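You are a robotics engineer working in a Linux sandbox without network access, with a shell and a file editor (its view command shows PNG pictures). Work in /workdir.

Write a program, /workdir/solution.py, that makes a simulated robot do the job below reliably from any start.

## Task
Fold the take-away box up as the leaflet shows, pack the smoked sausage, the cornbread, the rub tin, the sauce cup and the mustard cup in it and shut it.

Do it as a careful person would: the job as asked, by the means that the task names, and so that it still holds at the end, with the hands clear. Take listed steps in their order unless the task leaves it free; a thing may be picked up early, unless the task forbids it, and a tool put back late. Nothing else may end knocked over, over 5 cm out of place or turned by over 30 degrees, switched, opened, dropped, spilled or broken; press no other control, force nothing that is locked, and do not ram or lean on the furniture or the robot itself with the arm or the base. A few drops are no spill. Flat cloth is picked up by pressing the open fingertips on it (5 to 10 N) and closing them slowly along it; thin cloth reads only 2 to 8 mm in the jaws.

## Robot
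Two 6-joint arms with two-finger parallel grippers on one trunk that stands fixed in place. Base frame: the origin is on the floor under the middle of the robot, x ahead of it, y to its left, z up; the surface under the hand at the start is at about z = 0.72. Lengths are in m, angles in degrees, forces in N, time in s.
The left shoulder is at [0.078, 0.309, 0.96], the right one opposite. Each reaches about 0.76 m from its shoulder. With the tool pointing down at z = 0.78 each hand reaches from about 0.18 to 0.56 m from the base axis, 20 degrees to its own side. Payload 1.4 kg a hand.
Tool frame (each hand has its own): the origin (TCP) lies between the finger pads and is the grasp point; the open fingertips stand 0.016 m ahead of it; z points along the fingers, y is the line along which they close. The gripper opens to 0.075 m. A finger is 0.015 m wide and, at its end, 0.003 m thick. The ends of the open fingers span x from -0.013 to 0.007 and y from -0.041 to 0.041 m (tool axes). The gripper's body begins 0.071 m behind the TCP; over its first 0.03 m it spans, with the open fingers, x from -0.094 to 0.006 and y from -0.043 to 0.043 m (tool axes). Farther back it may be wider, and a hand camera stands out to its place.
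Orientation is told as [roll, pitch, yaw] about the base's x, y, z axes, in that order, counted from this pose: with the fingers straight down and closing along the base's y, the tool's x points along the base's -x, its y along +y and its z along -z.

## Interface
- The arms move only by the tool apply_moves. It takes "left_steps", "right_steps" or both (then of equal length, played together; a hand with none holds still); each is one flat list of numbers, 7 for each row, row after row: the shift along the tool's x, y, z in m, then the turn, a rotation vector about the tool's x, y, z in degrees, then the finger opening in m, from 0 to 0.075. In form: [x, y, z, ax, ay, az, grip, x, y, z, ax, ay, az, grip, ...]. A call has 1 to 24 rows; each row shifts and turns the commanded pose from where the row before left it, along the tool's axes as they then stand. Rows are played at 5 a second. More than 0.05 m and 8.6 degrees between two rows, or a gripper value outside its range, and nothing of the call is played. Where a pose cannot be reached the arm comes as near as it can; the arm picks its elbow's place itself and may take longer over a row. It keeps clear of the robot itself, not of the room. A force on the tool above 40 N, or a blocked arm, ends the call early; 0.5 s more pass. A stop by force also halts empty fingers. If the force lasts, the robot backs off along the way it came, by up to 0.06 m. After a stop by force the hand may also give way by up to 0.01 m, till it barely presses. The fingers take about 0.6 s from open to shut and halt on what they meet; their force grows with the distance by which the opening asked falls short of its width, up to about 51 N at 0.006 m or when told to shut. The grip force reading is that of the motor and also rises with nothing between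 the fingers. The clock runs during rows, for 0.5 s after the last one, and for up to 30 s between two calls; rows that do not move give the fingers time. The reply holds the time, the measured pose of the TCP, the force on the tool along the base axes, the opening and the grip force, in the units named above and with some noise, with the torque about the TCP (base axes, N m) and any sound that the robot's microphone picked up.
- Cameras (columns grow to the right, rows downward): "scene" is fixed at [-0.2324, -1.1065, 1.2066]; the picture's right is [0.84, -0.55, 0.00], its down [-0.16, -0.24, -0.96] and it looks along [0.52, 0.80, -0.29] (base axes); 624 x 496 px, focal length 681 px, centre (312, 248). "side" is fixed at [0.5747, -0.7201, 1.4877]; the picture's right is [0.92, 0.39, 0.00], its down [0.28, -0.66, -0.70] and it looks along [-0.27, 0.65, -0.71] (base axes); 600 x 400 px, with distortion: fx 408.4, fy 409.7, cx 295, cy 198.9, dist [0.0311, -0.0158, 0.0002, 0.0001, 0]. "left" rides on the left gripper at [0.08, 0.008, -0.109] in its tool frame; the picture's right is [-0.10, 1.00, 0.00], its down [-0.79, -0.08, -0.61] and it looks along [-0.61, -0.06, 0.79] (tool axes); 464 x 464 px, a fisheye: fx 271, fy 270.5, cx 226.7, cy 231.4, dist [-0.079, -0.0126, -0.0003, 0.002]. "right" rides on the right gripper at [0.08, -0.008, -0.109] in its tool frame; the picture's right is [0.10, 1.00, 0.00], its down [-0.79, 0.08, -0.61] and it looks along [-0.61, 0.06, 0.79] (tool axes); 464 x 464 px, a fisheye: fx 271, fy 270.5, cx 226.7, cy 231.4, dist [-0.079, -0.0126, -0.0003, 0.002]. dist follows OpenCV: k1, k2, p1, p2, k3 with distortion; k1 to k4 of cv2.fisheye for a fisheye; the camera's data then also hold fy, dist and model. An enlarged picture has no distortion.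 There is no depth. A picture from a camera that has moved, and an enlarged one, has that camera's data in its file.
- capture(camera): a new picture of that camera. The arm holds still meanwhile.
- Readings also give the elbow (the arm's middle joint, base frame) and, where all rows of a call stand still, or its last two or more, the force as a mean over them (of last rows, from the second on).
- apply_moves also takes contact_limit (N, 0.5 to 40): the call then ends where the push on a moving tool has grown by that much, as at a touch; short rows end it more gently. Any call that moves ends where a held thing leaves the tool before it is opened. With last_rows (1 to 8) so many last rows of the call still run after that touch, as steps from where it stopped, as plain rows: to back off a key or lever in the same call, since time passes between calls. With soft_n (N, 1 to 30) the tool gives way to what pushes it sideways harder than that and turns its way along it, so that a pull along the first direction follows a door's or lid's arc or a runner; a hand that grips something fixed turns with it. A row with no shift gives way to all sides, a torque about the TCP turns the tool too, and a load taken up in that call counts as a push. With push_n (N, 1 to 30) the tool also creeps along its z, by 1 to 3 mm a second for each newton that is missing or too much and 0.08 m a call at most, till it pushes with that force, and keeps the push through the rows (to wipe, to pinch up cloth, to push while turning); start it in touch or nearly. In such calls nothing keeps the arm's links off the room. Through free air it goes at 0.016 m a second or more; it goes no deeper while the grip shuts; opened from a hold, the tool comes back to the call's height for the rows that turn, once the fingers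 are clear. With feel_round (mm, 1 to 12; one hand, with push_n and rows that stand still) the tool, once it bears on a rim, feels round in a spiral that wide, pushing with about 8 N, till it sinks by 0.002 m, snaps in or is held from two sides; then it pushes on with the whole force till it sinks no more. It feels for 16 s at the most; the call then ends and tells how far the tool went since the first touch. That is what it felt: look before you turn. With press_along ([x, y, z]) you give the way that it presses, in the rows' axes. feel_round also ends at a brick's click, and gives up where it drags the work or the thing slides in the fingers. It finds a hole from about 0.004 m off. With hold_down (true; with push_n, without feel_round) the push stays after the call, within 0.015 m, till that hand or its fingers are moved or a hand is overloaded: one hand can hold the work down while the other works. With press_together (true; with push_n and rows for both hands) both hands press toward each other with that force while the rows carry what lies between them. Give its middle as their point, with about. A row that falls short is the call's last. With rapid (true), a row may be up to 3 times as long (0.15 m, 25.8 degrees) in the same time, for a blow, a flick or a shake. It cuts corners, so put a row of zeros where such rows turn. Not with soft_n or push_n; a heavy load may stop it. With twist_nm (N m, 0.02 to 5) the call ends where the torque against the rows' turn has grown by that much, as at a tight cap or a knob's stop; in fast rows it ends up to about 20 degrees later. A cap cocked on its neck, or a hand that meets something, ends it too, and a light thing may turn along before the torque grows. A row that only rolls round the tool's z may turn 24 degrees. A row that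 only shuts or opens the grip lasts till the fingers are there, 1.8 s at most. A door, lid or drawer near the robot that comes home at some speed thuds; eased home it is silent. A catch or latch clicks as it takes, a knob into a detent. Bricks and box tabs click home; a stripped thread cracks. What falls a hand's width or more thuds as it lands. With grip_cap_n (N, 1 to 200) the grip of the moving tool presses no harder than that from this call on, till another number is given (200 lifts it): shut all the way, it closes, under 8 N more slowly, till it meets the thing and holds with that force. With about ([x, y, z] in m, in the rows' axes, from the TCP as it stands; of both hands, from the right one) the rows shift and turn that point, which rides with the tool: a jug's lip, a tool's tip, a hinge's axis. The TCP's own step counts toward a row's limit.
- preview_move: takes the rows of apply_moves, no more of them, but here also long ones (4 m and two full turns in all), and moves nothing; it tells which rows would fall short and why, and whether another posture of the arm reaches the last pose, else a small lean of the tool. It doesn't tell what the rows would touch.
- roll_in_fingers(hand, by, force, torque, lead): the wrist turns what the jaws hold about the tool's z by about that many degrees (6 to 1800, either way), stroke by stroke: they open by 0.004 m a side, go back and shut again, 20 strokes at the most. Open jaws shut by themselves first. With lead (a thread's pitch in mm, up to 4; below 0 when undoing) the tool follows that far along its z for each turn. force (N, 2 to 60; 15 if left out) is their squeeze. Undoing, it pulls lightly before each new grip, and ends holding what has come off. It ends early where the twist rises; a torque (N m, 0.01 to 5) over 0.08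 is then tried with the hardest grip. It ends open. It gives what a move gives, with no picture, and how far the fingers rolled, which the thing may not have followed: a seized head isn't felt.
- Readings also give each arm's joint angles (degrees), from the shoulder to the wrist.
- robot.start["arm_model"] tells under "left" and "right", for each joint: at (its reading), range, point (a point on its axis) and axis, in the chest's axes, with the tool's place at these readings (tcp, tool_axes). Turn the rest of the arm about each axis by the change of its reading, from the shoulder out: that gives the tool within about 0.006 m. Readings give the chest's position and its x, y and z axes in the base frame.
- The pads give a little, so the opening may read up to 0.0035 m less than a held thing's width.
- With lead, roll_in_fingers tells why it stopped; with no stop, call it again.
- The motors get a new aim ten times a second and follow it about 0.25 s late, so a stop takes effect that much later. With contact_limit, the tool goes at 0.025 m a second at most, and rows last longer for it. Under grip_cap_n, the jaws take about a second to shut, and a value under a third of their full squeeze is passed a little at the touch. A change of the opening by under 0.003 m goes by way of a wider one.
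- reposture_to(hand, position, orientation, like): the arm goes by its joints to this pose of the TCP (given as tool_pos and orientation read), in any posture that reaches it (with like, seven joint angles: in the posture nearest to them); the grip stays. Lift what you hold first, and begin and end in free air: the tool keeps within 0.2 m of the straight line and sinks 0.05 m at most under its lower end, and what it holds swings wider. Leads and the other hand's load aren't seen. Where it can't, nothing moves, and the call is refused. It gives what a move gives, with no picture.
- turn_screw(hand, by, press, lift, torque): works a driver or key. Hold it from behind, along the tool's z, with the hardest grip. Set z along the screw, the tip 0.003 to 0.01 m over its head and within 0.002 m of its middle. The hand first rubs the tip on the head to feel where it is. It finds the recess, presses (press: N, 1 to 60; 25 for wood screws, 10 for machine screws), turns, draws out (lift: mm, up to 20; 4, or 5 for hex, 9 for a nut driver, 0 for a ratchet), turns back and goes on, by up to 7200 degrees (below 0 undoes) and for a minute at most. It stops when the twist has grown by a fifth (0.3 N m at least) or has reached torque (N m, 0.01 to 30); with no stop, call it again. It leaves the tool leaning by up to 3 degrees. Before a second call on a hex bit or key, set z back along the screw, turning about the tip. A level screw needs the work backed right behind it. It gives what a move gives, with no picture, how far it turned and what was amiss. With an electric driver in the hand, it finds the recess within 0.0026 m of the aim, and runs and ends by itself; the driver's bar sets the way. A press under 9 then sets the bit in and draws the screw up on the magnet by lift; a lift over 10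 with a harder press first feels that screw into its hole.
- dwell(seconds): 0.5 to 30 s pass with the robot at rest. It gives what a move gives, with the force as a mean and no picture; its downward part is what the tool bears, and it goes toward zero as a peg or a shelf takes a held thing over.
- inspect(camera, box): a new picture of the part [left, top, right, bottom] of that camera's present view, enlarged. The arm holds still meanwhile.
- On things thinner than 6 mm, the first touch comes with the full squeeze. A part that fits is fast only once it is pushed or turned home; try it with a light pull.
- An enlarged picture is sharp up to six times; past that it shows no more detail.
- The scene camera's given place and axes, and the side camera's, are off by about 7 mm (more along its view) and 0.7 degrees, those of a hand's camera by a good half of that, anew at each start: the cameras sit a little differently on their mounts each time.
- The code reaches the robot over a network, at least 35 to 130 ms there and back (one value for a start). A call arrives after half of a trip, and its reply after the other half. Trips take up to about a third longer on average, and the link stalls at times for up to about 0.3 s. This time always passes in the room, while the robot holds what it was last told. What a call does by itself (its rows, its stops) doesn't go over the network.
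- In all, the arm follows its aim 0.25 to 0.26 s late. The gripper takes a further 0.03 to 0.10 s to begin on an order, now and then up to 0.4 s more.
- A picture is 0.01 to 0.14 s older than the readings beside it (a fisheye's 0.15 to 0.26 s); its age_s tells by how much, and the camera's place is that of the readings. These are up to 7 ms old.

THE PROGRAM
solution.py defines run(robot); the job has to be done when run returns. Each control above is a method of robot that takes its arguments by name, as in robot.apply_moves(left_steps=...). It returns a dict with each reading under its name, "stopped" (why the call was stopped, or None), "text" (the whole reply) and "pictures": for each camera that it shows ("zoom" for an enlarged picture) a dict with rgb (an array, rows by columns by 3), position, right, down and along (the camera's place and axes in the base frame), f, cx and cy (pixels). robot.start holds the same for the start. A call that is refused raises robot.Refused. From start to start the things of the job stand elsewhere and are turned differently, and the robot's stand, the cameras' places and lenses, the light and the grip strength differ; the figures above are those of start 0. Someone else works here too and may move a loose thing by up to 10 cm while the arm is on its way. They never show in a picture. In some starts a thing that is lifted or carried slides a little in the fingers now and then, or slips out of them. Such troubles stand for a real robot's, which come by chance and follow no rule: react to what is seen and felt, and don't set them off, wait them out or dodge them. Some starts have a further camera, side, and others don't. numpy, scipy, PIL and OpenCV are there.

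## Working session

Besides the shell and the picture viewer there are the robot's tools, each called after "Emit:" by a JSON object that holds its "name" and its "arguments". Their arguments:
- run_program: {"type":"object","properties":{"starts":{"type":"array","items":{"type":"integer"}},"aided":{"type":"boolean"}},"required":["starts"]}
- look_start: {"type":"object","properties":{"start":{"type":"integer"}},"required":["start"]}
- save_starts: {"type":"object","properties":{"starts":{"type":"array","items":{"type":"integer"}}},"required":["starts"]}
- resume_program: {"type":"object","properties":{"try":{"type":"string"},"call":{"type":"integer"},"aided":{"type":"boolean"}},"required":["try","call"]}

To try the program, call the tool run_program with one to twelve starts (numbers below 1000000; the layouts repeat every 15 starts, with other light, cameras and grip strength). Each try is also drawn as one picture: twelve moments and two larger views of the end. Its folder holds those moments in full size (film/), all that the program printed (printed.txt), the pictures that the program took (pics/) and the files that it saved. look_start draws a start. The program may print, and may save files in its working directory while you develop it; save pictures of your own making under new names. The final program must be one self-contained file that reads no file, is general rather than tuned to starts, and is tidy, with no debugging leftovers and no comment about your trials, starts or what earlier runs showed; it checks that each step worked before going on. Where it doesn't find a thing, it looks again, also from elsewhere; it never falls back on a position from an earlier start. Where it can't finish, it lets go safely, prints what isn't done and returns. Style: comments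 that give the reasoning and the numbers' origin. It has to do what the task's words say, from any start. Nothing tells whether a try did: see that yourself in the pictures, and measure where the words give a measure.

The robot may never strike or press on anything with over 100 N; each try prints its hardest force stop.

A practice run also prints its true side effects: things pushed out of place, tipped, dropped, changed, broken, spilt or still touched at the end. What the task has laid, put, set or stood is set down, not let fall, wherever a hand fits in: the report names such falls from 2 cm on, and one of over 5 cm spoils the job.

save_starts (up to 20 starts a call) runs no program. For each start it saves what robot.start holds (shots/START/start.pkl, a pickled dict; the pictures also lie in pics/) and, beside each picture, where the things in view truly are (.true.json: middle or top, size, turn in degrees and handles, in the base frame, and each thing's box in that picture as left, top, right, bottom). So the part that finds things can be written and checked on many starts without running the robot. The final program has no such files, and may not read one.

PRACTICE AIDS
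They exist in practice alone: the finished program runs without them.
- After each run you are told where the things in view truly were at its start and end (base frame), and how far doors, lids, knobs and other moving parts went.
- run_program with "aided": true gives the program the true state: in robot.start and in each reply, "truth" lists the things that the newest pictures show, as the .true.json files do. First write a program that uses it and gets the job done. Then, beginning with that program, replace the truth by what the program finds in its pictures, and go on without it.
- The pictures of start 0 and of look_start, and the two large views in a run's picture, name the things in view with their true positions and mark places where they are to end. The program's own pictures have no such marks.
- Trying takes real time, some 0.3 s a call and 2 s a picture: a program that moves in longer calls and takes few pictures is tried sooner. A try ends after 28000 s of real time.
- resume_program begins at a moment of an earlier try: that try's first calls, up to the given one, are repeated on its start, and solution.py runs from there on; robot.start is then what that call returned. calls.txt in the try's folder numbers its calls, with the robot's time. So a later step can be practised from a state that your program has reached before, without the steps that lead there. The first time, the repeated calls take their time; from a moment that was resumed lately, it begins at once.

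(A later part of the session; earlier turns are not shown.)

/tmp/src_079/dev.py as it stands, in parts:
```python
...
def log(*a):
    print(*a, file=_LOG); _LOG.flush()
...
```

Emit:
{"name": "run_program", "arguments": {"starts": [16,19,21,10], "aided": true}}

```text
start 16: the program ran to its end; ended at 763 s after 398 calls; force stops 1, the hardest at 40 N; side effects: none; picture: runs/083_start16/film.png
truly, at the start (base frame, m): take-away box middle [0.479, -0.01, 0.721], turned -180.0 degrees; smoked sausage middle [0.478, 0.383, 0.739], turned -154.0 degrees; take-away box inside top [0.479, -0.012, 0.723], turned -180.0 degrees; cornbread middle [0.586, 0.436, 0.741], turned 116.0 degrees; rub tin middle [0.491, -0.441, 0.739], turned -93.0 degrees; sauce cup middle [0.321, -0.432, 0.742], turned -93.0 degrees; mustard cup middle [0.406, -0.436, 0.742], turned -93.0 degrees; take-away box right back ear middle [0.352, -0.126, 0.721], turned to 0.0 degrees (shut 90.0, open 0.0); take-away box right lid wing middle [0.362, -0.241, 0.721], turned to 0.0 degrees (shut 90.0, open 0.0); take-away box back wall middle [0.48, -0.126, 0.721], turned to -0.0 degrees (shut 90.0, open 0.0); take-away box lid middle [0.48, -0.237, 0.721], turned to 0.0 degrees (shut 90.0, open 0.0); take-away box right side middle [0.351, -0.011, 0.721], turned to 0.0 degrees (shut 90.0, open 0.0); take-away box lid flap middle [0.481, -0.343, 0.721], turned to 0.0 degrees (shut 90.0, open 0.0); serving board middle [0.519, 0.403, 0.725], turned 116.0 degrees; take-away box left lid wing middle [0.598, -0.24, 0.721], turned to 0.0 degrees (shut 90.0, open 0.0); take-away box left back ear middle [0.608, -0.125, 0.721], turned to 0.0 degrees (shut 90.0, open 0.0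)
truly, at the end (base frame, m): take-away box middle [0.369, 0.094, 0.721], turned -140.0 degrees; smoked sausage middle [0.478, 0.383, 0.739], turned -154.0 degrees; take-away box inside top [0.37, 0.093, 0.723], turned -140.0 degrees; cornbread middle [0.586, 0.436, 0.741], turned 116.0 degrees; rub tin middle [0.491, -0.441, 0.739], turned -93.0 degrees; sauce cup middle [0.321, -0.432, 0.742], turned -93.0 degrees; mustard cup middle [0.406, -0.436, 0.742], turned -93.0 degrees; take-away box left side middle [0.447, 0.161, 0.748], turned to 88.1 degrees (shut 90.0, open 0.0); take-away box left front ear middle [0.363, 0.219, 0.749], turned to 62.9 degrees (shut 90.0, open 0.0); take-away box left back ear middle [0.506, 0.066, 0.749], turned to 33.8 degrees (shut 90.0, open 0.0); take-away box front wall middle [0.294, 0.183, 0.722], turned to 0.4 degrees (shut 90.0, open 0.0); take-away box right side middle [0.29, 0.028, 0.748], turned to 86.0 degrees (shut 90.0, open 0.0); take-away box wall top middle [0.275, 0.206, 0.722], turned to 0.2 degrees (shut 90.0, open 0.0); take-away box right back ear middle [0.369, -0.02, 0.75], turned to 87.0 degrees (shut 90.0, open 0.0); take-away box right front ear middle [0.208, 0.105, 0.747], turned to -26.4 degrees (shut 90.0, open 0.0); take-away box back wall middle [0.444, 0.006, 0.722], turned to 0.0 degrees (shut 90.0, open 0.0)
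truly, parts that move: take-away box right back ear turns from 90 (shut) to 0 (open) degrees: 0 at the start, -41.5 to 151.7 on the way, 87 at the end; take-away box right lid wing turns from 90 (shut) to 0 (open) degrees: 0 at the start, 0 to 0.3 on the way, 0.3 at the end; take-away box back wall turns from 90 (shut) to 0 (open) degrees: -0 at the start, -1.2 to 0.2 on the way, 0 at the end; take-away box lid turns from 90 (shut) to 0 (open) degrees: 0 at the start, -0.2 to 0.9 on the way, -0 at the end; take-away box right side turns from 90 (shut) to 0 (open) degrees: 0 at the start, 0 to 152.3 on the way, 86 at the end; take-away box lid flap turns from 90 (shut) to 0 (open) degrees: 0 at the start, 0 to 0.1 on the way, 0.1 at the end; take-away box left lid wing turns from 90 (shut) to 0 (open) degrees: 0 at the start, 0 to 0.2 on the way, 0.2 at the end; take-away box left back ear turns from 90 (shut) to 0 (open) degrees: 0 at the start, -75.2 to 77.5 on the way, 33.8 at the end

start 19: the program ran to its end; ended at 1957 s after 1040 calls; force stops 1, the hardest at 40 N; side effects: none; picture: runs/083_start19/film.png
truly, at the start (base frame, m): take-away box middle [0.339, 0.024, 0.721], turned -167.0 degrees; smoked sausage middle [0.375, 0.336, 0.739], turned -139.0 degrees; take-away box inside top [0.339, 0.022, 0.723], turned -167.0 degrees; cornbread middle [0.466, 0.414, 0.741], turned 131.0 degrees; rub tin middle [0.451, -0.429, 0.739], turned -88.0 degrees; sauce cup middle [0.281, -0.434, 0.742], turned -88.0 degrees; mustard cup middle [0.366, -0.432, 0.742], turned -88.0 degrees; take-away box front wall middle [0.314, 0.137, 0.721], turned to -0.0 degrees (shut 90.0, open 0.0); take-away box wall top middle [0.307, 0.166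, 0.721], turned to -0.0 degrees (shut 90.0, open 0.0); take-away box inner wall middle [0.301, 0.194, 0.721], turned to -0.0 degrees (shut 90.0, open 0.0); take-away box right front ear middle [0.189, 0.108, 0.721], turned to -0.0 degrees (shut 90.0, open 0.0); take-away box left front ear middle [0.439, 0.164, 0.721], turned to -0.0 degrees (shut 90.0, open 0.0); take-away box right side middle [0.214, -0.004, 0.721], turned to 0.0 degrees (shut 90.0, open 0.0); take-away box right lid wing middle [0.274, -0.226, 0.721], turned to 0.0 degrees (shut 90.0, open 0.0); take-away box left side middle [0.464, 0.051, 0.721], turned to 0.0 degrees (shut 90.0, open 0.0); take-away box right back ear middle [0.239, -0.116, 0.721], turned to 0.0 degrees (shut 90.0, open 0.0)
truly, at the end (base frame, m): take-away box middle [0.453, 0.005, 0.721], turned -170.0 degrees; smoked sausage middle [0.466, -0.055, 0.734], turned -171.0 degrees; take-away box inside top [0.454, 0.003, 0.723], turned -170.0 degrees; cornbread middle [0.41, 0.039, 0.736], turned 98.0 degrees; sauce cup middle [0.487, 0.051, 0.737], turned -78.0 degrees; mustard cup middle [0.495, -0.004, 0.737], turned -79.0 degrees; sauce board middle [0.366, -0.432, 0.724], turned -88.0 degrees; serving board middle [0.409, 0.365, 0.725], turned 131.0 degrees; take-away box wall top middle [0.439, 0.09, 0.775], turned to 81.3 degrees (shut 90.0, open 0.0); take-away box front wall middle [0.438, 0.093, 0.748], turned to 89.5 degrees (shut 90.0, open 0.0); take-away box inner wall middle [0.439, 0.086, 0.749], turned to 97.9 degrees (shut 90.0, open 0.0); take-away box lid flap middle [0.44, 0.082, 0.753], turned to 87.7 degrees (shut 90.0, open 0.0); take-away box back wall middle [0.469, -0.084, 0.748], turned to 87.7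 degrees (shut 90.0, open 0.0); take-away box left front ear middle [0.51, 0.102, 0.748], turned to 89.6 degrees (shut 90.0, open 0.0); take-away box right lid wing middle [0.361, -0.014, 0.754], turned to 98.8 degrees (shut 90.0, open 0.0); take-away box right side middle [0.353, -0.012, 0.748], turned to 90.1 degrees (shut 90.0, open 0.0)
truly, parts that move: take-away box front wall turns from 90 (shut) to 0 (open) degrees: -0 at the start, -0.2 to 90.4 on the way, 89.5 at the end; take-away box wall top turns from 90 (shut) to 0 (open) degrees: -0 at the start, -0.3 to 97.1 on the way, 81.3 at the end; take-away box inner wall turns from 90 (shut) to 0 (open) degrees: -0 at the start, -0.1 to 108.7 on the way, 97.9 at the end; take-away box right front ear turns from 90 (shut) to 0 (open) degrees: -0 at the start, -72 to 144 on the way, 89.6 at the end; take-away box left front ear turns from 90 (shut) to 0 (open) degrees: -0 at the start, -76.6 to 146.6 on the way, 89.6 at the end; take-away box right side turns from 90 (shut) to 0 (open) degrees: 0 at the start, 0 to 159.5 on the way, 90.1 at the end; take-away box right lid wing turns from 90 (shut) to 0 (open) degrees: 0 at the start, 0 to 170.4 on the way, 98.8 at the end; take-away box left side turns from 90 (shut) to 0 (open) degrees: 0 at the start, 0 to 160.5 on the way, 88.7 at the end

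start 21: the program ran to its end; ended at 1718 s after 899 calls; force stops 3, the hardest at 40 N; side effects: none; picture: runs/083_start21/film.png
truly, at the start (base frame, m): take-away box middle [0.408, 0.085, 0.721], turned -168.0 degrees; smoked sausage middle [0.326, 0.518, 0.739], turned 67.0 degrees; take-away box inside top [0.408, 0.083, 0.723], turned -168.0 degrees; cornbread middle [0.28, 0.407, 0.741], turned -23.0 degrees; rub tin middle [0.462, -0.332, 0.739], turned -89.0 degrees; sauce cup middle [0.292, -0.336, 0.742], turned -89.0 degrees; mustard cup middle [0.377, -0.334, 0.742], turned -89.0 degrees; take-away box right lid wing middle [0.341, -0.165, 0.721], turned to 0.0 degrees (shut 90.0, open 0.0); take-away box lid middle [0.456, -0.137, 0.721], turned to 0.0 degrees (shut 90.0, open 0.0); take-away box right back ear middle [0.307, -0.055, 0.721], turned to 0.0 degrees (shut 90.0, open 0.0); take-away box lid flap middle [0.478, -0.24, 0.721], turned to 0.0 degrees (shut 90.0, open 0.0); take-away box back wall middle [0.432, -0.029, 0.721], turned to -0.0 degrees (shut 90.0, open 0.0); sauce board middle [0.377, -0.334, 0.724], turned -89.0 degrees; take-away box right front ear middle [0.258, 0.17, 0.721], turned to -0.0 degrees (shut 90.0, open 0.0); take-away box front wall middle [0.383, 0.198, 0.721], turned to -0.0 degrees (shut 90.0, open 0.0); take-away box right side middle [0.282, 0.057, 0.721], turned to 0.0 degrees (shut 90.0, open 0.0)
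truly, at the end (base frame, m): take-away box middle [0.359, 0.102, 0.721], turned -151.0 degrees; smoked sausage middle [0.385, 0.05, 0.734], turned 28.0 degrees; take-away box inside top [0.36, 0.1, 0.723], turned -151.0 degrees; cornbread middle [0.304, 0.122, 0.736], turned -151.0 degrees; rub tin middle [0.333, 0.067, 0.734], turned -58.0 degrees; sauce cup middle [0.375, 0.152, 0.737], turned -78.0 degrees; mustard cup middle [0.4, 0.107, 0.737], turned -78.0 degrees; sauce board middle [0.377, -0.334, 0.724], turned -89.0 degrees; take-away box wall top middle [0.317, 0.177, 0.775], turned to 82.8 degrees (shut 90.0, open 0.0); serving board middle [0.309, 0.476, 0.725], turned -23.0 degrees; take-away box left front ear middle [0.381, 0.212, 0.748], turned to 89.6 degrees (shut 90.0, open 0.0); take-away box front wall middle [0.316, 0.18, 0.748], turned to 89.5 degrees (shut 90.0, open 0.0); take-away box inner wall middle [0.319, 0.174, 0.749], turned to 96.3 degrees (shut 90.0, open 0.0); take-away box lid flap middle [0.321, 0.17, 0.751], turned to 87.1 degrees (shut 90.0, open 0.0); take-away box right front ear middle [0.255, 0.142, 0.748], turned to 89.6 degrees (shut 90.0, open 0.0); take-away box lid middle [0.363, 0.096, 0.774], turned to 92.7 degrees (shut 90.0, open 0.0)
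truly, parts that move: take-away box right lid wing turns from 90 (shut) to 0 (open) degrees: 0 at the start, 0 to 171.5 on the way, 100.7 at the end; take-away box lid turns from 90 (shut) to 0 (open) degrees: 0 at the start, -0.9 to 92.7 on the way, 92.7 at the end; take-away box right back ear turns from 90 (shut) to 0 (open) degrees: 0 at the start, -75.9 to 155.5 on the way, 88.3 at the end; take-away box lid flap turns from 90 (shut) to 0 (open) degrees: 0 at the start, 0 to 127.1 on the way, 87.1 at the end; take-away box back wall turns from 90 (shut) to 0 (open) degrees: -0 at the start, -1.9 to 90.5 on the way, 90.5 at the end; take-away box right front ear turns from 90 (shut) to 0 (open) degrees: -0 at the start, -75.9 to 153.7 on the way, 89.6 at the end; take-away box front wall turns from 90 (shut) to 0 (open) degrees: -0 at the start, -1.5 to 90.5 on the way, 89.5 at the end; take-away box right side turns from 90 (shut) to 0 (open) degrees: 0 at the start, 0 to 160.3 on the way, 90.7 at the end

start 10: the program ran to its end; ended at 1534 s after 793 calls; force stops 0; side effects: sauces board was pushed out of place; picture: runs/083_start10/film.png
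truly, at the start (base frame, m): take-away box middle [0.432, -0.004, 0.721], turned 148.0 degrees; smoked sausage middle [0.33, 0.303, 0.739], turned -172.0 degrees; take-away box inside top [0.431, -0.005, 0.723], turned 148.0 degrees; cornbread middle [0.449, 0.319, 0.741], turned 98.0 degrees; rub tin middle [0.548, -0.436, 0.739], turned -99.0 degrees; sauce cup middle [0.381, -0.409, 0.742], turned -99.0 degrees; mustard cup middle [0.465, -0.423, 0.742], turned -99.0 degrees; take-away box left lid wing middle [0.411, -0.261, 0.721], turned to 0.0 degrees (shut 90.0, open 0.0); sauce board middle [0.465, -0.423, 0.724], turned -99.0 degrees; take-away box lid flap middle [0.256, -0.286, 0.721], turned to 0.0 degrees (shut 90.0, open 0.0); take-away box lid middle [0.312, -0.196, 0.721], turned to -0.0 degrees (shut 90.0, open 0.0); serving board middle [0.375, 0.309, 0.725], turned 98.0 degrees; take-away box left back ear middle [0.48, -0.169, 0.721], turned to 0.0 degrees (shut 90.0, open 0.0); take-away box back wall middle [0.371, -0.102, 0.721], turned to -0.0 degrees (shut 90.0, open 0.0); take-away box right lid wing middle [0.211, -0.137, 0.721], turned to 0.0 degrees (shut 90.0, open 0.0); take-away box left side middle [0.541, -0.072, 0.721], turned to 0.0 degrees (shut 90.0, open 0.0)
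truly, at the end (base frame, m): take-away box middle [0.445, 0.04, 0.721], turned -165.0 degrees; smoked sausage middle [0.458, -0.017, 0.734], turned -165.0 degrees; take-away box inside top [0.445, 0.039, 0.723], turned -165.0 degrees; cornbread middle [0.4, 0.067, 0.736], turned 102.0 degrees; rub tin middle [0.412, 0.015, 0.734], turned -2.0 degrees; sauce cup middle [0.473, 0.084, 0.737], turned -6.0 degrees; mustard cup middle [0.486, 0.029, 0.737], turned -17.0 degrees; serving board middle [0.375, 0.309, 0.725], turned 98.0 degrees; take-away box wall top middle [0.422, 0.123, 0.775], turned to 80.8 degrees (shut 90.0, open 0.0); take-away box front wall middle [0.421, 0.127, 0.748], turned to 89.5 degrees (shut 90.0, open 0.0); take-away box inner wall middle [0.423, 0.12, 0.75], turned to 98.3 degrees (shut 90.0, open 0.0); take-away box lid flap middle [0.424, 0.115, 0.751], turned to 87.1 degrees (shut 90.0, open 0.0); take-away box left front ear middle [0.492, 0.142, 0.748], turned to 89.6 degrees (shut 90.0, open 0.0); take-away box right back ear middle [0.397, -0.061, 0.748], turned to 90.8 degrees (shut 90.0, open 0.0); sauce board middle [0.591, -0.471, 0.724], turned -124.0 degrees; take-away box lid middle [0.446, 0.034, 0.774], turned to 92.8 degrees (shut 90.0, open 0.0)
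truly, parts that move: take-away box left lid wing turns from 90 (shut) to 0 (open) degrees: 0 at the start, 0 to 171.5 on the way, 101.4 at the end; take-away box lid flap turns from 90 (shut) to 0 (open) degrees: 0 at the start, 0 to 133.6 on the way, 87.1 at the end; take-away box lid turns from 90 (shut) to 0 (open) degrees: -0 at the start, -0.9 to 93.3 on the way, 92.8 at the end; take-away box left back ear turns from 90 (shut) to 0 (open) degrees: 0 at the start, -76.3 to 156.3 on the way, 88.9 at the end; take-away box back wall turns from 90 (shut) to 0 (open) degrees: -0 at the start, -0.2 to 31 on the way, 31 at the end; take-away box right lid wing turns from 90 (shut) to 0 (open) degrees: 0 at the start, 0 to 170.1 on the way, 99.4 at the end; take-away box left side turns from 90 (shut) to 0 (open) degrees: 0 at the start, 0 to 160.4 on the way, 88.7 at the end; take-away box right front ear turns from 90 (shut) to 0 (open) degrees: -0 at the start, -55.3 to 154.7 on the way, 89.6 at the end
```

```bash
cd /workdir; cat > brief.sh <<'E'
#!/bin/bash
# one-line-per-stage digest of a run's log
sed "s/'//g; s/ ear/E/g; s/ (1 views)//; s/measure //" $1/log.txt | awk '
/^==/{printf "\n%s %s %s %s: ", $2,$3,$4,$(NF-2); next}
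/^PLAN/{printf "P(%s %s) ", $2,$3; next}
/^PLACE/{printf "MOVE(%s) ", $2; next}
/^PACK/{printf "%s ", $0; next}
/^TROUBLE|Trouble|Error/{printf "<%s> ", substr($0,9,60); next}
/^STOP/{printf "STOP "; next}
/^SHORT/{printf "SHORT "; next}
$3 ~ /^(side|frontE|backE|inner|front|top|flap|wing|back|lid)[+-]?$/ && $4 ~ /^-?[0-9]+$/ {printf "%s=%s%s ", $3,$4,($0 ~ /!/ ? "!" : ""); next}
/packed/{printf "[%s %s] ", $5,$6; next}
/ done /{printf "DONE@%s", $2; next}
END{print ""}'
E
chmod +x brief.sh; for d in runs/083*; do echo "#### $d"; ./brief.sh $d; done
```

```text
#### runs/083_start10

folding the sides 15:05:43: P(side+ 1.4) side+=14 P(side+ 1.6) <the side+ does not follow the finger> side+=20 P(side+ 1.3) <the side+ does not follow the finger> side+=21 P(side+ 1.5) side+=91 frontE+=-28 backE+=-32 P(side- 28.5) MOVE(1.0) P(side- 1.1) side-=14 P(side- 1.0) side-=92 frontE-=-39 backE-=-42 DONE@t303
folding theEs in 15:13:44: P(frontE+ 0.4) frontE+=50 P(frontE+ 0.1) frontE+=81 P(backE- 1.3) backE-=51 P(frontE+ 0.3) frontE+=89 P(backE- 1.0) backE-=90 P(frontE- 1.6) frontE-=45 P(frontE- 1.4) frontE-=87 P(backE+ 2.9) SHORT SHORT <a move fell short (row 1: the arm would meet the other arm; > side+=87 backE+=58 P(backE+ 2.6) backE+=94 DONE@t611
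lifting the inner 15:21:14: P(edge 212.5) MOVE(3.4) P(edge 3.6) MOVE(3.7) inner=11! DONE@t701
locking the front 15:23:28: P(front 1.5) front=47 top=26! P(front 1.1) DONE@t807
creasing the flap 15:25:54: P(flap 1.0) flap=19 flap=35 flap=80 DONE@t866
creasing the wings 15:27:10: P(wing+ 100.7) MOVE(0.5) P(wing+ 0.4) wing+=8 wing+=23 wing+=37 wing+=73 wing+=98 P(wing- 1.0) wing-=15 wing-=30 wing-=50 wing-=89 wing-=101 DONE@t1119
raising the back 15:32:58: P(raise 92.8) MOVE(1.3) P(raise 1.3) back=32 DONE@t1192
packing the goods 15:34:55: P(shut 0.8) PACK smoked sausage 1.2 inf [sausage True] PACK rub tin 0.4 inf <the rub tin does not stay in view> PACK mustard cup 1.1 inf [cup True] PACK cornbread 0.2 inf [True [] PACK sauce cup 1.1 inf [cup True] PACK rub tin 15.8 4.0 [tin False] PACK rub tin 0.4 inf [tin True] DONE@t1447
shutting the lid 15:39:50: P(shut 0.7) DONE@t1525
#### runs/083_start16

folding the sides 15:05:39: P(side+ 7.1) MOVE(1.8) P(side+ 1.6) side+=12 P(side+ 1.7) <the side+ does not follow the finger> side+=17 P(side+ 1.5) <the side+ does not follow the finger> side+=48 P(side+ 1.8) side+=90 frontE+=-29 backE+=-21 P(side- 8.1) MOVE(1.4) P(side- 1.4) side-=9 STOP <a move was stopped: stopped in row 4 (left hand): the force > side-=10 P(side- 1.3) side-=16 P(side- 1.0) side-=82 frontE-=-10 backE-=-8 P(side- 0.8) side-=94 frontE-=-40 backE-=-38 DONE@t481
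folding theEs in 15:19:25: P(frontE- 0.2) frontE-=51 P(frontE- 0.1) frontE-=93 P(backE+ 0.9) backE+=60 P(backE+ 0.2) backE+=87 P(backE- 3.1) MOVE(2.4) backE-=31! P(backE+ 0.5) SHORT SHORT <a move fell short (row 1: the arm would meet the other arm; > SHORT side+=86! backE+=87! P(backE- 2.1) SHORT <a move fell short (row 6: the arm would meet the other arm; > side-=87! backE-=33! P(backE- 2.1) SHORT <a move fell short (row 13: the arm would meet the other arm;> SHORT SHORT <e Trouble(a move fell short + lack[2][:90])> <h>.Trouble: a move fell short (row 4: the arm would meet the> 
#### runs/083_start19

folding the sides 15:05:46: P(side- 8.2) MOVE(1.3) P(side+ 1.7) side+=14 P(side+ 1.6) side+=88 frontE+=-20 backE+=-24 P(side+ 1.2) side+=93 frontE+=-38 backE+=-38 P(side- 2.0) side-=11 side-=20 P(side- 0.9) side-=95 frontE-=-41 backE-=-44 DONE@t350
folding theEs in 15:16:12: P(backE- 0.2) backE-=49 P(backE- 0.1) backE-=91 P(frontE+ 0.2) frontE+=56 P(frontE+ 0.1) frontE+=82 P(backE+ 24.7) MOVE(0.5) P(frontE- 0.3) frontE-=51 P(frontE- 0.2) frontE-=83 P(backE+ 1.9) backE+=50 P(backE+ 0.2) backE+=92 DONE@t652
lifting the inner 15:24:23: P(edge 2.6) inner=13! DONE@t686
locking the front 15:25:04: P(front 1.1) front=0 top=24! P(front 1.3) front=0 top=24! P(front 1.3) front=0 top=24! P(front 1.1) front=0 top=24! P(front 1.3) front=0 top=24! P(front 1.3) front=8 top=49! P(front 1.2) <the front wall does not follow the finger> front=0 top=38! inner=0! P(front 1.1) front=23! top=52! P(front 1.2) DONE@t1266
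creasing the flap 15:37:17: P(flap 0.5) flap=20! flap=32! flap=74! DONE@t1338
creasing the wings 15:38:59: P(wing- 44.7) MOVE(0.3) P(wing+ 0.3) STOP <a move was stopped: stopped in row 4 (right hand): the force> wing+=5 P(wing+ 0.3) wing+=5 wing+=23! wing+=38 wing+=74 wing+=99 P(wing- 1.1) wing-=19 wing-=37 wing-=68 wing-=95 DONE@t1583
raising the back 15:43:57: P(raise 69.2) MOVE(1.4) P(raise 1.3) back=31! DONE@t1657
packing the goods 15:45:42: P(shut 0.8) PACK smoked sausage 1.2 inf [sausage True] PACK rub tin 0.4 inf [tin True] PACK cornbread 0.3 inf [True [] PACK mustard cup 1.1 inf [cup True] PACK sauce cup 1.2 inf [cup True] DONE@t1867
shutting the lid 15:49:20: P(shut 0.8) DONE@t1948
#### runs/083_start21

folding the sides 15:05:45: P(side+ 2.6) side+=13 P(side+ 2.8) <the side+ does not follow the finger> side+=16 P(side+ 2.8) <the side+ does not follow the finger> side+=17 P(side+ 3.0) MOVE(1.5) <the side+ does not follow the finger> side+=18 P(side+ 3.6) MOVE(1.5) P(side+ 2.3) side+=92 frontE+=-39 backE+=-40 P(side- 234.4) MOVE(1.8) P(side- 1.1) STOP <a move was stopped: stopped in row 4 (left hand): the force > side-=0 P(side- 1.4) side-=7 STOP <a move was stopped: stopped in row 12 (left hand): the force> side-=16 P(side- 1.2) STOP <a move was stopped: stopped in row 3 (left hand): the force > side-=65 P(side- 0.8) <the side- does not follow the finger> side-=66 P(side- 1.3) side-=92 frontE-=-40! backE-=-40! DONE@t538
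folding theEs in 15:22:00: P(frontE- 4.0) MOVE(0.2) P(frontE- 0.2) frontE-=50 P(frontE- 0.1) frontE-=86 P(frontE+ 0.4) frontE+=57 P(frontE+ 0.2) frontE+=87 P(backE+ 1.6) backE+=31 P(backE+ 0.3) backE+=62 P(backE+ 0.3) backE+=89 P(backE- inf) MOVE(2.0) P(backE- 1.5) backE-=49 P(backE- 0.7) backE-=64 P(backE- 0.7) backE-=66 P(backE- 0.6) backE-=91 DONE@t960
lifting the inner 15:33:16: P(edge 3.2) MOVE(3.1) inner=8! DONE@t1008
locking the front 15:34:24: P(front 1.5) front=49 top=35! P(front 1.5) DONE@t1115
creasing the flap 15:36:50: P(flap 1.2) flap=21! flap=34 flap=73 DONE@t1172
creasing the wings 15:38:01: P(wing- 6.6) MOVE(0.4) P(wing+ 0.4) wing+=17 wing+=31 wing+=49 wing+=87 wing+=101 P(wing- 1.1) wing-=20 wing-=37 wing-=68 wing-=97 DONE@t1393
raising the back 15:42:47: P(raise 74.4) MOVE(1.4) P(raise 1.2) back=32 DONE@t1463
packing the goods 15:44:34: P(shut 1.2) PACK smoked sausage 0.5 inf [sausage True] PACK rub tin 0.4 inf [tin True] PACK mustard cup 1.1 inf [cup True] PACK cornbread 0.3 inf [True [] PACK sauce cup 1.3 inf [cup True] DONE@t1630
shutting the lid 15:47:39: P(shut 1.1) DONE@t1708
```

```bash
cd /workdir; wc -l src/*.py; cat mk.sh; cat src/main.py; cat src/dev.py; cat t23.py opt.py
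```

```text
   199 src/arm.py
    40 src/box.py
   110 src/cam.py
    89 src/dev.py
    76 src/goods.py
   822 src/job.py
    97 src/kin.py
   212 src/late.py
   236 src/main.py
   225 src/pack.py
   148 src/plan.py
   279 src/see.py
  2533 total
#!/bin/bash
# usage: [R=NNN:mark] ./mk.sh test.py
cd /workdir; cat src/kin.py src/arm.py src/box.py src/plan.py src/cam.py src/see.py src/goods.py src/job.py src/late.py src/pack.py src/main.py src/dev.py "$@" > solution.py
if [ -n "$R" ]; then d=$(ls -d runs/${R%%:*}*|head -1); f=/workdir/$d/mark_${R##*:}.pkl; echo "RESUME='$f'" >> solution.py; echo $d $(grep "MARK ${R##*:} " $d/log.txt); else echo "RESUME=None" >> solution.py; fi


# ---------------------------------------------------------------- the job, step by step

EARS = ('front ear+', 'front ear-', 'back ear+', 'back ear-')
# The leaflet's steps. Within one the order is free. For each part: the angles it is to leave, and the least that will do.
STEPS = [{'side+': ({'side+': 93}, 90), 'side-': ({'side-': 93}, 90)},
         {ear: ({ear: 88}, 87 if 'back' in ear else 81) for ear in EARS},
         {'edge': ({'inner': 11}, 8)},
         {'front': (dict(zip(CHAIN, LOCKED)), 255)},
         {'flap': ({'flap': 70}, 60)},
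         {'wing+': ({'wing+': 98}, 93), 'wing-': ({'wing-': 98}, 93)},
         {'raise': ({'back': 31, 'lid': 0}, 24)},
         {'shut': ({'back': 89, 'lid': 91}, 170)}]
PARTS = {part: aim for step in STEPS for part, aim in step.items()}
FOLD_TO = {'wing': 170, 'flap': 128}
HOMES = {'wing': (0.52, 0.09, 145), 'raise': (0.43, 0, 197), 'shut': (0.4, -0.07, 200)}
LIFTED = 11


class Job(Packer):
    def plan(self, part):
        if part in EARS:
            tuck = self.plan_tuck(part)
            if self.angles[part] > TWISTED:
                return tuck
            twist = self.plan_ear(part)
            return (max(twist[0], tuck[0]), *twist[1:])
        if part.startswith('side'):
            stroke = self.plan_side(part)
            if self.angles[part] > LIFTED:
                return stroke
            pinch = self.plan_pinch(part)
            return (max(pinch[0], stroke[0]), *pinch[1:])
        if part == 'front' and self.angles['front'] < CREASED:
            stroke, angles = self.plan_front(), self.angles
            self.angles = {**angles, 'front': 42, 'top': 22, 'inner': 8}
            roll, self.angles = self.plan_front(), angles
            return (max(stroke[0], roll[0]), *stroke[1:])
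        special = {'edge': lambda: self.plan_pinch('inner'), 'front': self.plan_front, 'raise': self.plan_raise, 'shut': self.plan_shut}
        return special.get(part, lambda: self.plan_pinch(part))()

    def progress(self, part):
        return sum(self.angles[name] for name in (CHAIN if part == 'edge' else PARTS[part][0]))

    def reached(self, part):
        return self.rig.clicks >= 2 if part == 'front' else self.progress(part) >= PARTS[part][1]

    def slides(self, shifts, turns):
        """Those poses near the present one to which the box can be slid straight, clear of all else and well on the table."""
        places = unfold(self.angles)
        rim = apply(np.array([places[name] for name in MARK_PANEL[MARK_CREASE == '']]), MARK_MIDDLE[MARK_CREASE == ''])
        at = lambda t: pose(self.B[:3, 3] + t * np.c_[shifts, np.zeros(len(shifts))], RZ(t * turns) @ self.B[:3, :3])
        room = [clearance(apply(at(t)[:, None], rim), self.fixed).min(1) for t in (0, 0.33, 0.67, 1)]
        # The floor has to bear the pins, and the blank's middle, which lies toward the lid, must not come near the edge.
        borne = self.inland(apply(at(1)[:, None], [[0, -0.05, 0], [0, 0.12, 0]])).min(1) > 0.055
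        borne &= self.inland(apply(at(1)[:, None], [[x, y, 0] for x in (-0.09, 0.09) for y in (-0.08, 0.08)])).min(1) > 0
        return borne & (np.min(room[1:3], 0) > np.minimum(room[0], 0) - 0.004) & (room[3] > np.minimum(room[0], 0.004)), at(1)

    def place_for(self, parts, later):
        """The pose of the box from which one of these parts can be done well, and as many as may be of the others and the
        later ones, each given with the angles that it will start from."""
        B, angles, rng = self.B, self.angles, np.random.default_rng(0)

        def cost(goal, part, state, rough=True):
            self.B, self.angles, self.rough = goal, state, rough
            try:
                return self.plan(part)[0]
            finally:
                self.B, self.angles, self.rough = B, angles, False

        # The search starts from where the box is and from where the arms do such a part best, the lid to the same side.
        x, y, yaw = HOMES.get(parts[0].rstrip('+-'), (0.43, 0, 185))
        y, yaw = (y, yaw) if B[1, 1] < 0 else (-y, 180 - yaw)
        tried, centres = [], np.array([(0, 0, 0), (x - B[0, 3], y - B[1, 3], np.degrees(logm(RZ(yaw) @ B[:3, :3].T)[2]))])
        for spread, count in (([0.06, 0.07, 14], 110), ([0.025, 0.03, 8], 50), ([0.012, 0.015, 4], 25)):
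            moves = centres[rng.integers(len(centres), size=2000)] + rng.normal(size=(2000, 3)) * spread
            free, goals = self.slides(moves[:, :2], moves[:, 2])
            for move, goal in list(zip(moves[free], goals[free]))[:count]:
                costs = np.sort([min(cost(goal, part, angles), 60) for part in parts])
                score = 2 * costs[0] + np.minimum(costs[1:], 2 * GOOD).sum() / 2 + 3 * norm(move[:2]) + abs(move[2]) / 80
                for part, state in later:
                    score += min(cost(goal, part, state) if score < min(tried, default=[np.inf])[0] + 3 else np.inf, 2 * GOOD) / 3
                tried.append((score, *move))
            centres = np.array(sorted(tried)[:4] or [(0, 0, 0, 0)])[:, 1:]
        best = NOTHING
        for _, *move in sorted(tried)[:8]:
            goal = self.slides(np.array([move[:2]]), np.array(move[2:]))[1][0]
            best = min(best, (min(cost(goal, part, angles, False) for part in parts) + self.plan_leg(goal)[0] / 3, goal), key=lambda b: b[0])
            if best[0] < GOOD:
                break
        return best

    def plan_leg(self, goal):
        """A drag to the goal or, where no hand reaches that far in one go, part of the way."""
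        legs = []
        for share in (1, 0.6, 0.35):
            stop = between(self.B, goal, np.array([share]))[0]
            cost, *plan = self.plan_drag(stop)
            legs.append((cost + 6 * (1 - share), stop, *plan))
        return min(legs, key=lambda leg: leg[0])

    def move_box(self, goal):
        for _ in range(4):
            cost, *leg = self.plan_leg(goal)
            if cost > 30:
                return
            self.drag(*leg)
            if norm(offset(self.B, goal) / [0.015, 0.015, 1, 1, 1, rad(6)]) < 1:
                return

    def choose(self, parts, later):
        """The part that goes best and its plans, after moving the box if none goes well where it lies."""
        for moves_left in (2, 1, 0):
            best, part = min(((self.plan(part), part) for part in parts), key=lambda b: b[0][0])
            log('PLAN', part, '%.1f' % best[0], [p.arm.side[0] for p in best[1:]])
            if best[0] < GOOD or not moves_left:
                break
            better = self.place_for(parts, later)
            log('PLACE %.1f' % better[0], *([better[1][:2, 3].round(3), np.degrees(np.arctan2(better[1][1, 0], better[1][0, 0])).round()] if better[1:] else []))
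            if not better[0] < best[0] - 1.5:
                break
            self.move_box(better[1])
        if best[0] > 30:
            raise Trouble('no way is found to fold the ' + part)
        return part, best[1:]

    def hovers(self, plan):
        return norm(offset(plan.arm.aim, self.B @ plan.T[0]) / np.repeat([0.03, 0.15], 3)) < 1

    def crease(self, name, plan):
        """Pinches a panel up, and folds it on pass by pass."""
        fails = 0
        for _ in range(9):
            if self.rig.adrift or not self.hovers(plan):
                self.bring(plan)
                self.look(plan.arm)
            before = self.angles[name]
            if before <= LIFTED:
                self.pinch_up(name, plan)
            elif name.startswith('side'):
                return
            else:
                self.crimp(name, plan, FOLD_TO[name.rstrip('+-')])
            fails += self.angles[name] < before + 3
            if self.reached(name) or fails > 1:
                return

    def do(self, part, plans):
        if part in EARS:
            (self.tuck_ear if self.angles[part] > TWISTED else self.fold_ear)(part, *plans)
        elif len(plans) == 2 and part.startswith('side'):
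            self.fold_side(part, *plans)
        elif part == 'edge':
            self.bring(*plans)
            self.look(plans[0].arm)
            self.pinch_up('inner', *plans)
        elif part == 'front':
            self.roll_front(*plans)
        elif part == 'raise':
            self.raise_lid(*plans)
        elif part == 'shut':
            self.shut_lid(*plans)
        else:
            self.crease(part, *plans)

    def ahead(self, i):
        """The next few parts after step i, each with the angles that it will start from."""
        state, later = dict(self.angles), []
        for k, step in enumerate(STEPS[i:]):
            later += [(part, dict(state)) for part in step if k]
            for goal, _ in step.values():
                state.update(goal)
        return later[:4]

    def review(self, part):
        """Finds the box again, and what has become of the creases that work on this part may have moved."""
        names = {'edge': ['inner'], 'front': [*CHAIN], 'raise': ['back'], 'shut': ['back', 'lid'], None: ['floor']}.get(part, [part])
        if part == 'front' and self.reached(part):
            names = ['floor']
            self.angles.update(zip(CHAIN, LOCKED))
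        if part in EARS:
            names.insert(0, PANELS[part][0])
        for i, name in enumerate(names):
            self.measure(None, name, names[i + 1:])

    def fold_up(self, i):
        step = STEPS[i]
        for arm in self.rig.arms:
            arm.misses = []
        for _ in range(4 * len(step) + 5):
            parts = [part for part in step if not self.reached(part)]
            if not parts:
                return
            part, plans = None, ()
            try:
                part, plans = self.choose(parts, self.ahead(i))
                before = self.progress(part)
                self.do(part, plans)
            except Trouble as trouble:
                log('TROUBLE', trouble)
                if 'no way is found' in str(trouble):
                    raise
                self.recover()
                self.sight.loosen(0.01, 3)
                self.review(part)
            # A posture that has got nowhere is shunned, so that the next try goes another way.
            if plans and not self.reached(part) and self.progress(part) < before + 3:
                plans[0].arm.misses.append(plans[0].q[1])
        if not all(map(self.reached, step)):
            raise Trouble('not folded far enough: ' + ', '.join(part for part in step if not self.reached(part)))

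    def stages(self):
        """The whole job: what each stage is called, and what does it."""
        titles = ['folding the sides up', 'folding the ears in', 'lifting the inner wall', 'locking the front wall', 'creasing the flap',
                  'creasing the wings', 'raising the back wall']
        folds = [(title, lambda i=i: self.fold_up(i)) for i, title in enumerate(titles)]
        return [('finding the blank', self.survey), *folds, ('packing the goods', self.pack_up), ('shutting the lid', lambda: self.fold_up(len(titles)))]

    def pack_up(self):
        """The box goes to where it can be shut while it is still empty; then it is filled."""
        try:
            self.choose(['shut'], [])
        except Trouble:
            self.recover()
            self.review(None)
        self.pack_all()

    def leave(self):
        """Both hands let go, and go clear of the work."""
        try:
            self.recover()
            for arm in sorted(self.rig.arms, key=lambda arm: -arm.aim[2, 3]):
                self.travel(arm, self.home(arm), OPEN)
        except Trouble as trouble:
            print('The hands stay where they are:', trouble)


import pickle, traceback, time
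np.set_printoptions(precision=4, suppress=True, linewidth=200)
_LOG = open('log.txt', 'w')
def log(*a):
    print(*a, file=_LOG); _LOG.flush()
TN = {'front wall':'front','wall top':'top','inner wall':'inner','back wall':'back','lid':'lid','lid flap':'flap'}
for _w,_t in (('right','+'),('left','-')):
    TN.update({_w+' side':'side'+_t,_w+' front ear':'front ear'+_t,_w+' back ear':'back ear'+_t,_w+' lid wing':'wing'+_t})
class Spy:
    def __init__(s, robot):
        s.r=robot; s.start=robot.start; s.Refused=robot.Refused; s.n=0; s.truth={}; s.fresh={}; s.heard=[]; s.take(robot.start)
    def take(s, r):
        s.last=r
        if 'truth' in r:
            s.fresh={t['name'].replace('take-away box ','').replace('take-away ',''):t for t in r['truth']}; s.truth.update(s.fresh)
        s.heard+=[l for l in r.get('text','').split('\n') if any(w in l for w in ('sound','click','heard','thud','microphone'))]
    def __getattr__(s, name):
        def f(**a):
            r=getattr(s.r,name)(**a); s.n+=1; s.take(r); return r
        return f
def true_B(job):
    b=job.rig.robot.truth['box']; return pose([*b['centre'][:2],.72],RZ(b['yaw']))
def true_angles(job):
    return {TN[n]:t['now'] for n,t in job.rig.robot.truth.items() if n in TN}

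def note(job, tag='', *arms):
    sp=job.rig.robot; B=job.B; o=[]; mm=lambda v:','.join('%.0f'%(x*1e3) for x in v)
    for a in arms:
        T=inv(B)@a.T; c=apply(T,TIP); h=T[:3,1]*a.width/2
        o.append('%s %s e %s F %s w%.0f g%.0f'%(a.side[0],mm(c) if a.width<.012 else mm(c-h)+'/'+mm(c+h),mm(c-apply(inv(B)@a.aim,TIP)),mm(B[:3,:3].T@a.force/1e3),a.width*1e3,a.squeeze))
    ang={TN[n]:t['now'] for n,t in sp.fresh.items() if n in TN}; seen=job.__dict__.setdefault('_seen',{})
    ch={n:v for n,v in ang.items() if abs(v-seen.get(n,0))>.9}; seen.update(ch); tail=''
    if 'box' in sp.fresh:
        b=sp.truth['box']; d=inv(job.__dict__.get('_B',true_B(job)))@true_B(job); y=np.degrees(logm(d[:3,:3])[2])
        if norm(d[:2,3])>.0015 or abs(y)>1.1: tail='| dB %s %.0f'%(mm(d[:2,3]),y); job._B=true_B(job)
        job.__dict__.setdefault('_B',true_B(job))
        if b['tilt']>0 or b['centre'][2]>.7225: tail+=' z%.0f t%.0f'%((b['centre'][2]-.721)*1e3,b['tilt'])
    log('%d t%.0f'%(sp.n,job.rig.t),tag,*o,'|',' '.join('%s=%.0f'%(n.replace(' ear','E'),v) for n,v in ch.items()),tail,*sp.heard); sp.heard=[]
Bench.note=note
_LOOKS=open('looks.pkl','wb')
_shot=Bench.shot
def shot(job,arm):
    r=_shot(job,arm); sp=job.rig.robot; S=job.sight; job._shots=job.__dict__.get('_shots',0)+1
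    pickle.dump(dict(n=sp.n,side=arm.side,qs=r[1],pic=sp.last['pictures'][arm.side],x0=S.x,P0=S.P,mounts=S.mounts,angles=dict(job.angles),true=true_angles(job),fresh=[TN[n] for n in sp.fresh if n in TN],truth=sp.truth,width=arm.width),_LOOKS); _LOOKS.flush()
    return r
Bench.shot=shot
_locate=Bench.locate
def locate(job,shot,*a,**k):
    m=_locate(job,shot,*a,**k); arm,qs,_=shot; S=job.sight; tip=lambda x:inv(box_pose(x[12:]))@fk(qs+x[S.joints(arm)],arm.s); d=offset(tip(S.x),tip(m.x))
    if m.score<20 or norm(d[:3])>.008: log('  look',job.rig.robot.n,arm.side[0],'s%.0f n%d %.2f'%(m.score,m.count,m.share),(d[:3]*1e3).round(),np.degrees(d[3:]).round(1))
    return m
Bench.locate=locate
_measure=Bench.measure
def measure(job,arm,name,unsure=()):
    n=job.__dict__.get('_shots',0); _measure(job,arm,name,unsure); sp=job.rig.robot; t={TN[k]:v['now'] for k,v in sp.fresh.items() if k in TN}
    job.note('measure %s %.0f (%d views)'%(name,job.angles.get(name,0),job._shots-n)+''.join(' !%s %.0f/%.0f'%(k,job.angles[k],v) for k,v in t.items() if abs(v-job.angles[k])>5 and k not in unsure))
Bench.measure=measure
def snap(job, p=(0,0,0.03), half=0.13, cam='scene'):
    job.rig.run()
    c=job.rig.robot.start['pictures'][cam]; d=apply(job.B,p)-c['position']; z=d@c['along']
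    u,v=c['cx']+c['f']*(d@c['right'])/z,c['cy']+c['f']*(d@c['down'])/z; h=c['f']*half/z
    H,W=c['rgb'].shape[:2]; hw=h*W/H; u=np.clip(u,hw,W-hw); v=np.clip(v,h,H-h)
    return job.rig.call('inspect',camera=cam,box=[int(u-hw),int(v-h),int(u+hw),int(v+h)])
def setup(robot):
    job=Job(Spy(robot)); job.survey(); job.note('survey %s %s'%(job.sight.x[12:].round(3),np.degrees(job.sight.x[:12]).round(1))); return job,job.rig,*job.rig.arms
def mark(job, name):
    job.rig.run(); sp=job.rig.robot
    d={k:v for k,v in job.__dict__.items() if k not in('rig','sight','views')}; d['S']=(job.sight.x,job.sight.P,job.sight.mounts)
    arms=[a.__dict__ for a in job.rig.arms]
    def plain(o):
        if isinstance(o,dict): return {k:plain(v) for k,v in o.items()}
        if isinstance(o,Arm): return '@'+o.side
        return o
    try: pickle.dump((sp.n,plain(d),arms,sp.start,sp.truth),open('mark_%s.pkl'%name,'wb')); log('MARK',name,sp.n)
    except Exception as e: log('mark failed',e)
def restore(robot):
    n,d,arms,start,truth=pickle.load(open(RESUME,'rb'))
    sp=Spy(robot); sp.start=start; sp.n=n; sp.truth={**truth,**sp.truth}; job=Job(sp)
    by={'@'+a.side:a for a in job.rig.arms}
    job.__dict__.update({k:by.get(v,v) if isinstance(v,str) else v for k,v in d.items()})
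    job.sight.x,job.sight.P,job.sight.mounts=job.S
    for a,v in zip(job.rig.arms,arms): a.__dict__.update(v)
    return job,job.rig,*job.rig.arms
def begin(robot): return restore(robot) if robot.start['t']>1 else setup(robot)
def run(robot):
    try: main(robot)
    except Exception: log(traceback.format_exc()[-700:])
def main(robot):
    log("wall",time.strftime("%H:%M:%S"))
    job,rig,L,R=begin(robot); st=job.__dict__.get('phase',1)
    for i,(title,do) in list(enumerate(job.stages()))[st:LAST+1]:
        log('==',title,time.strftime('%H:%M:%S'),'cpu %.0f'%time.process_time()); do(); snap(job,half=.2); job.note('done')
        job.phase=i+1; mark(job,'p%d'%(i+1))
    if LAST>8: job.leave(); snap(job,half=.2); job.note('end')
    log('wall',time.strftime('%H:%M:%S'))
LAST=9
```

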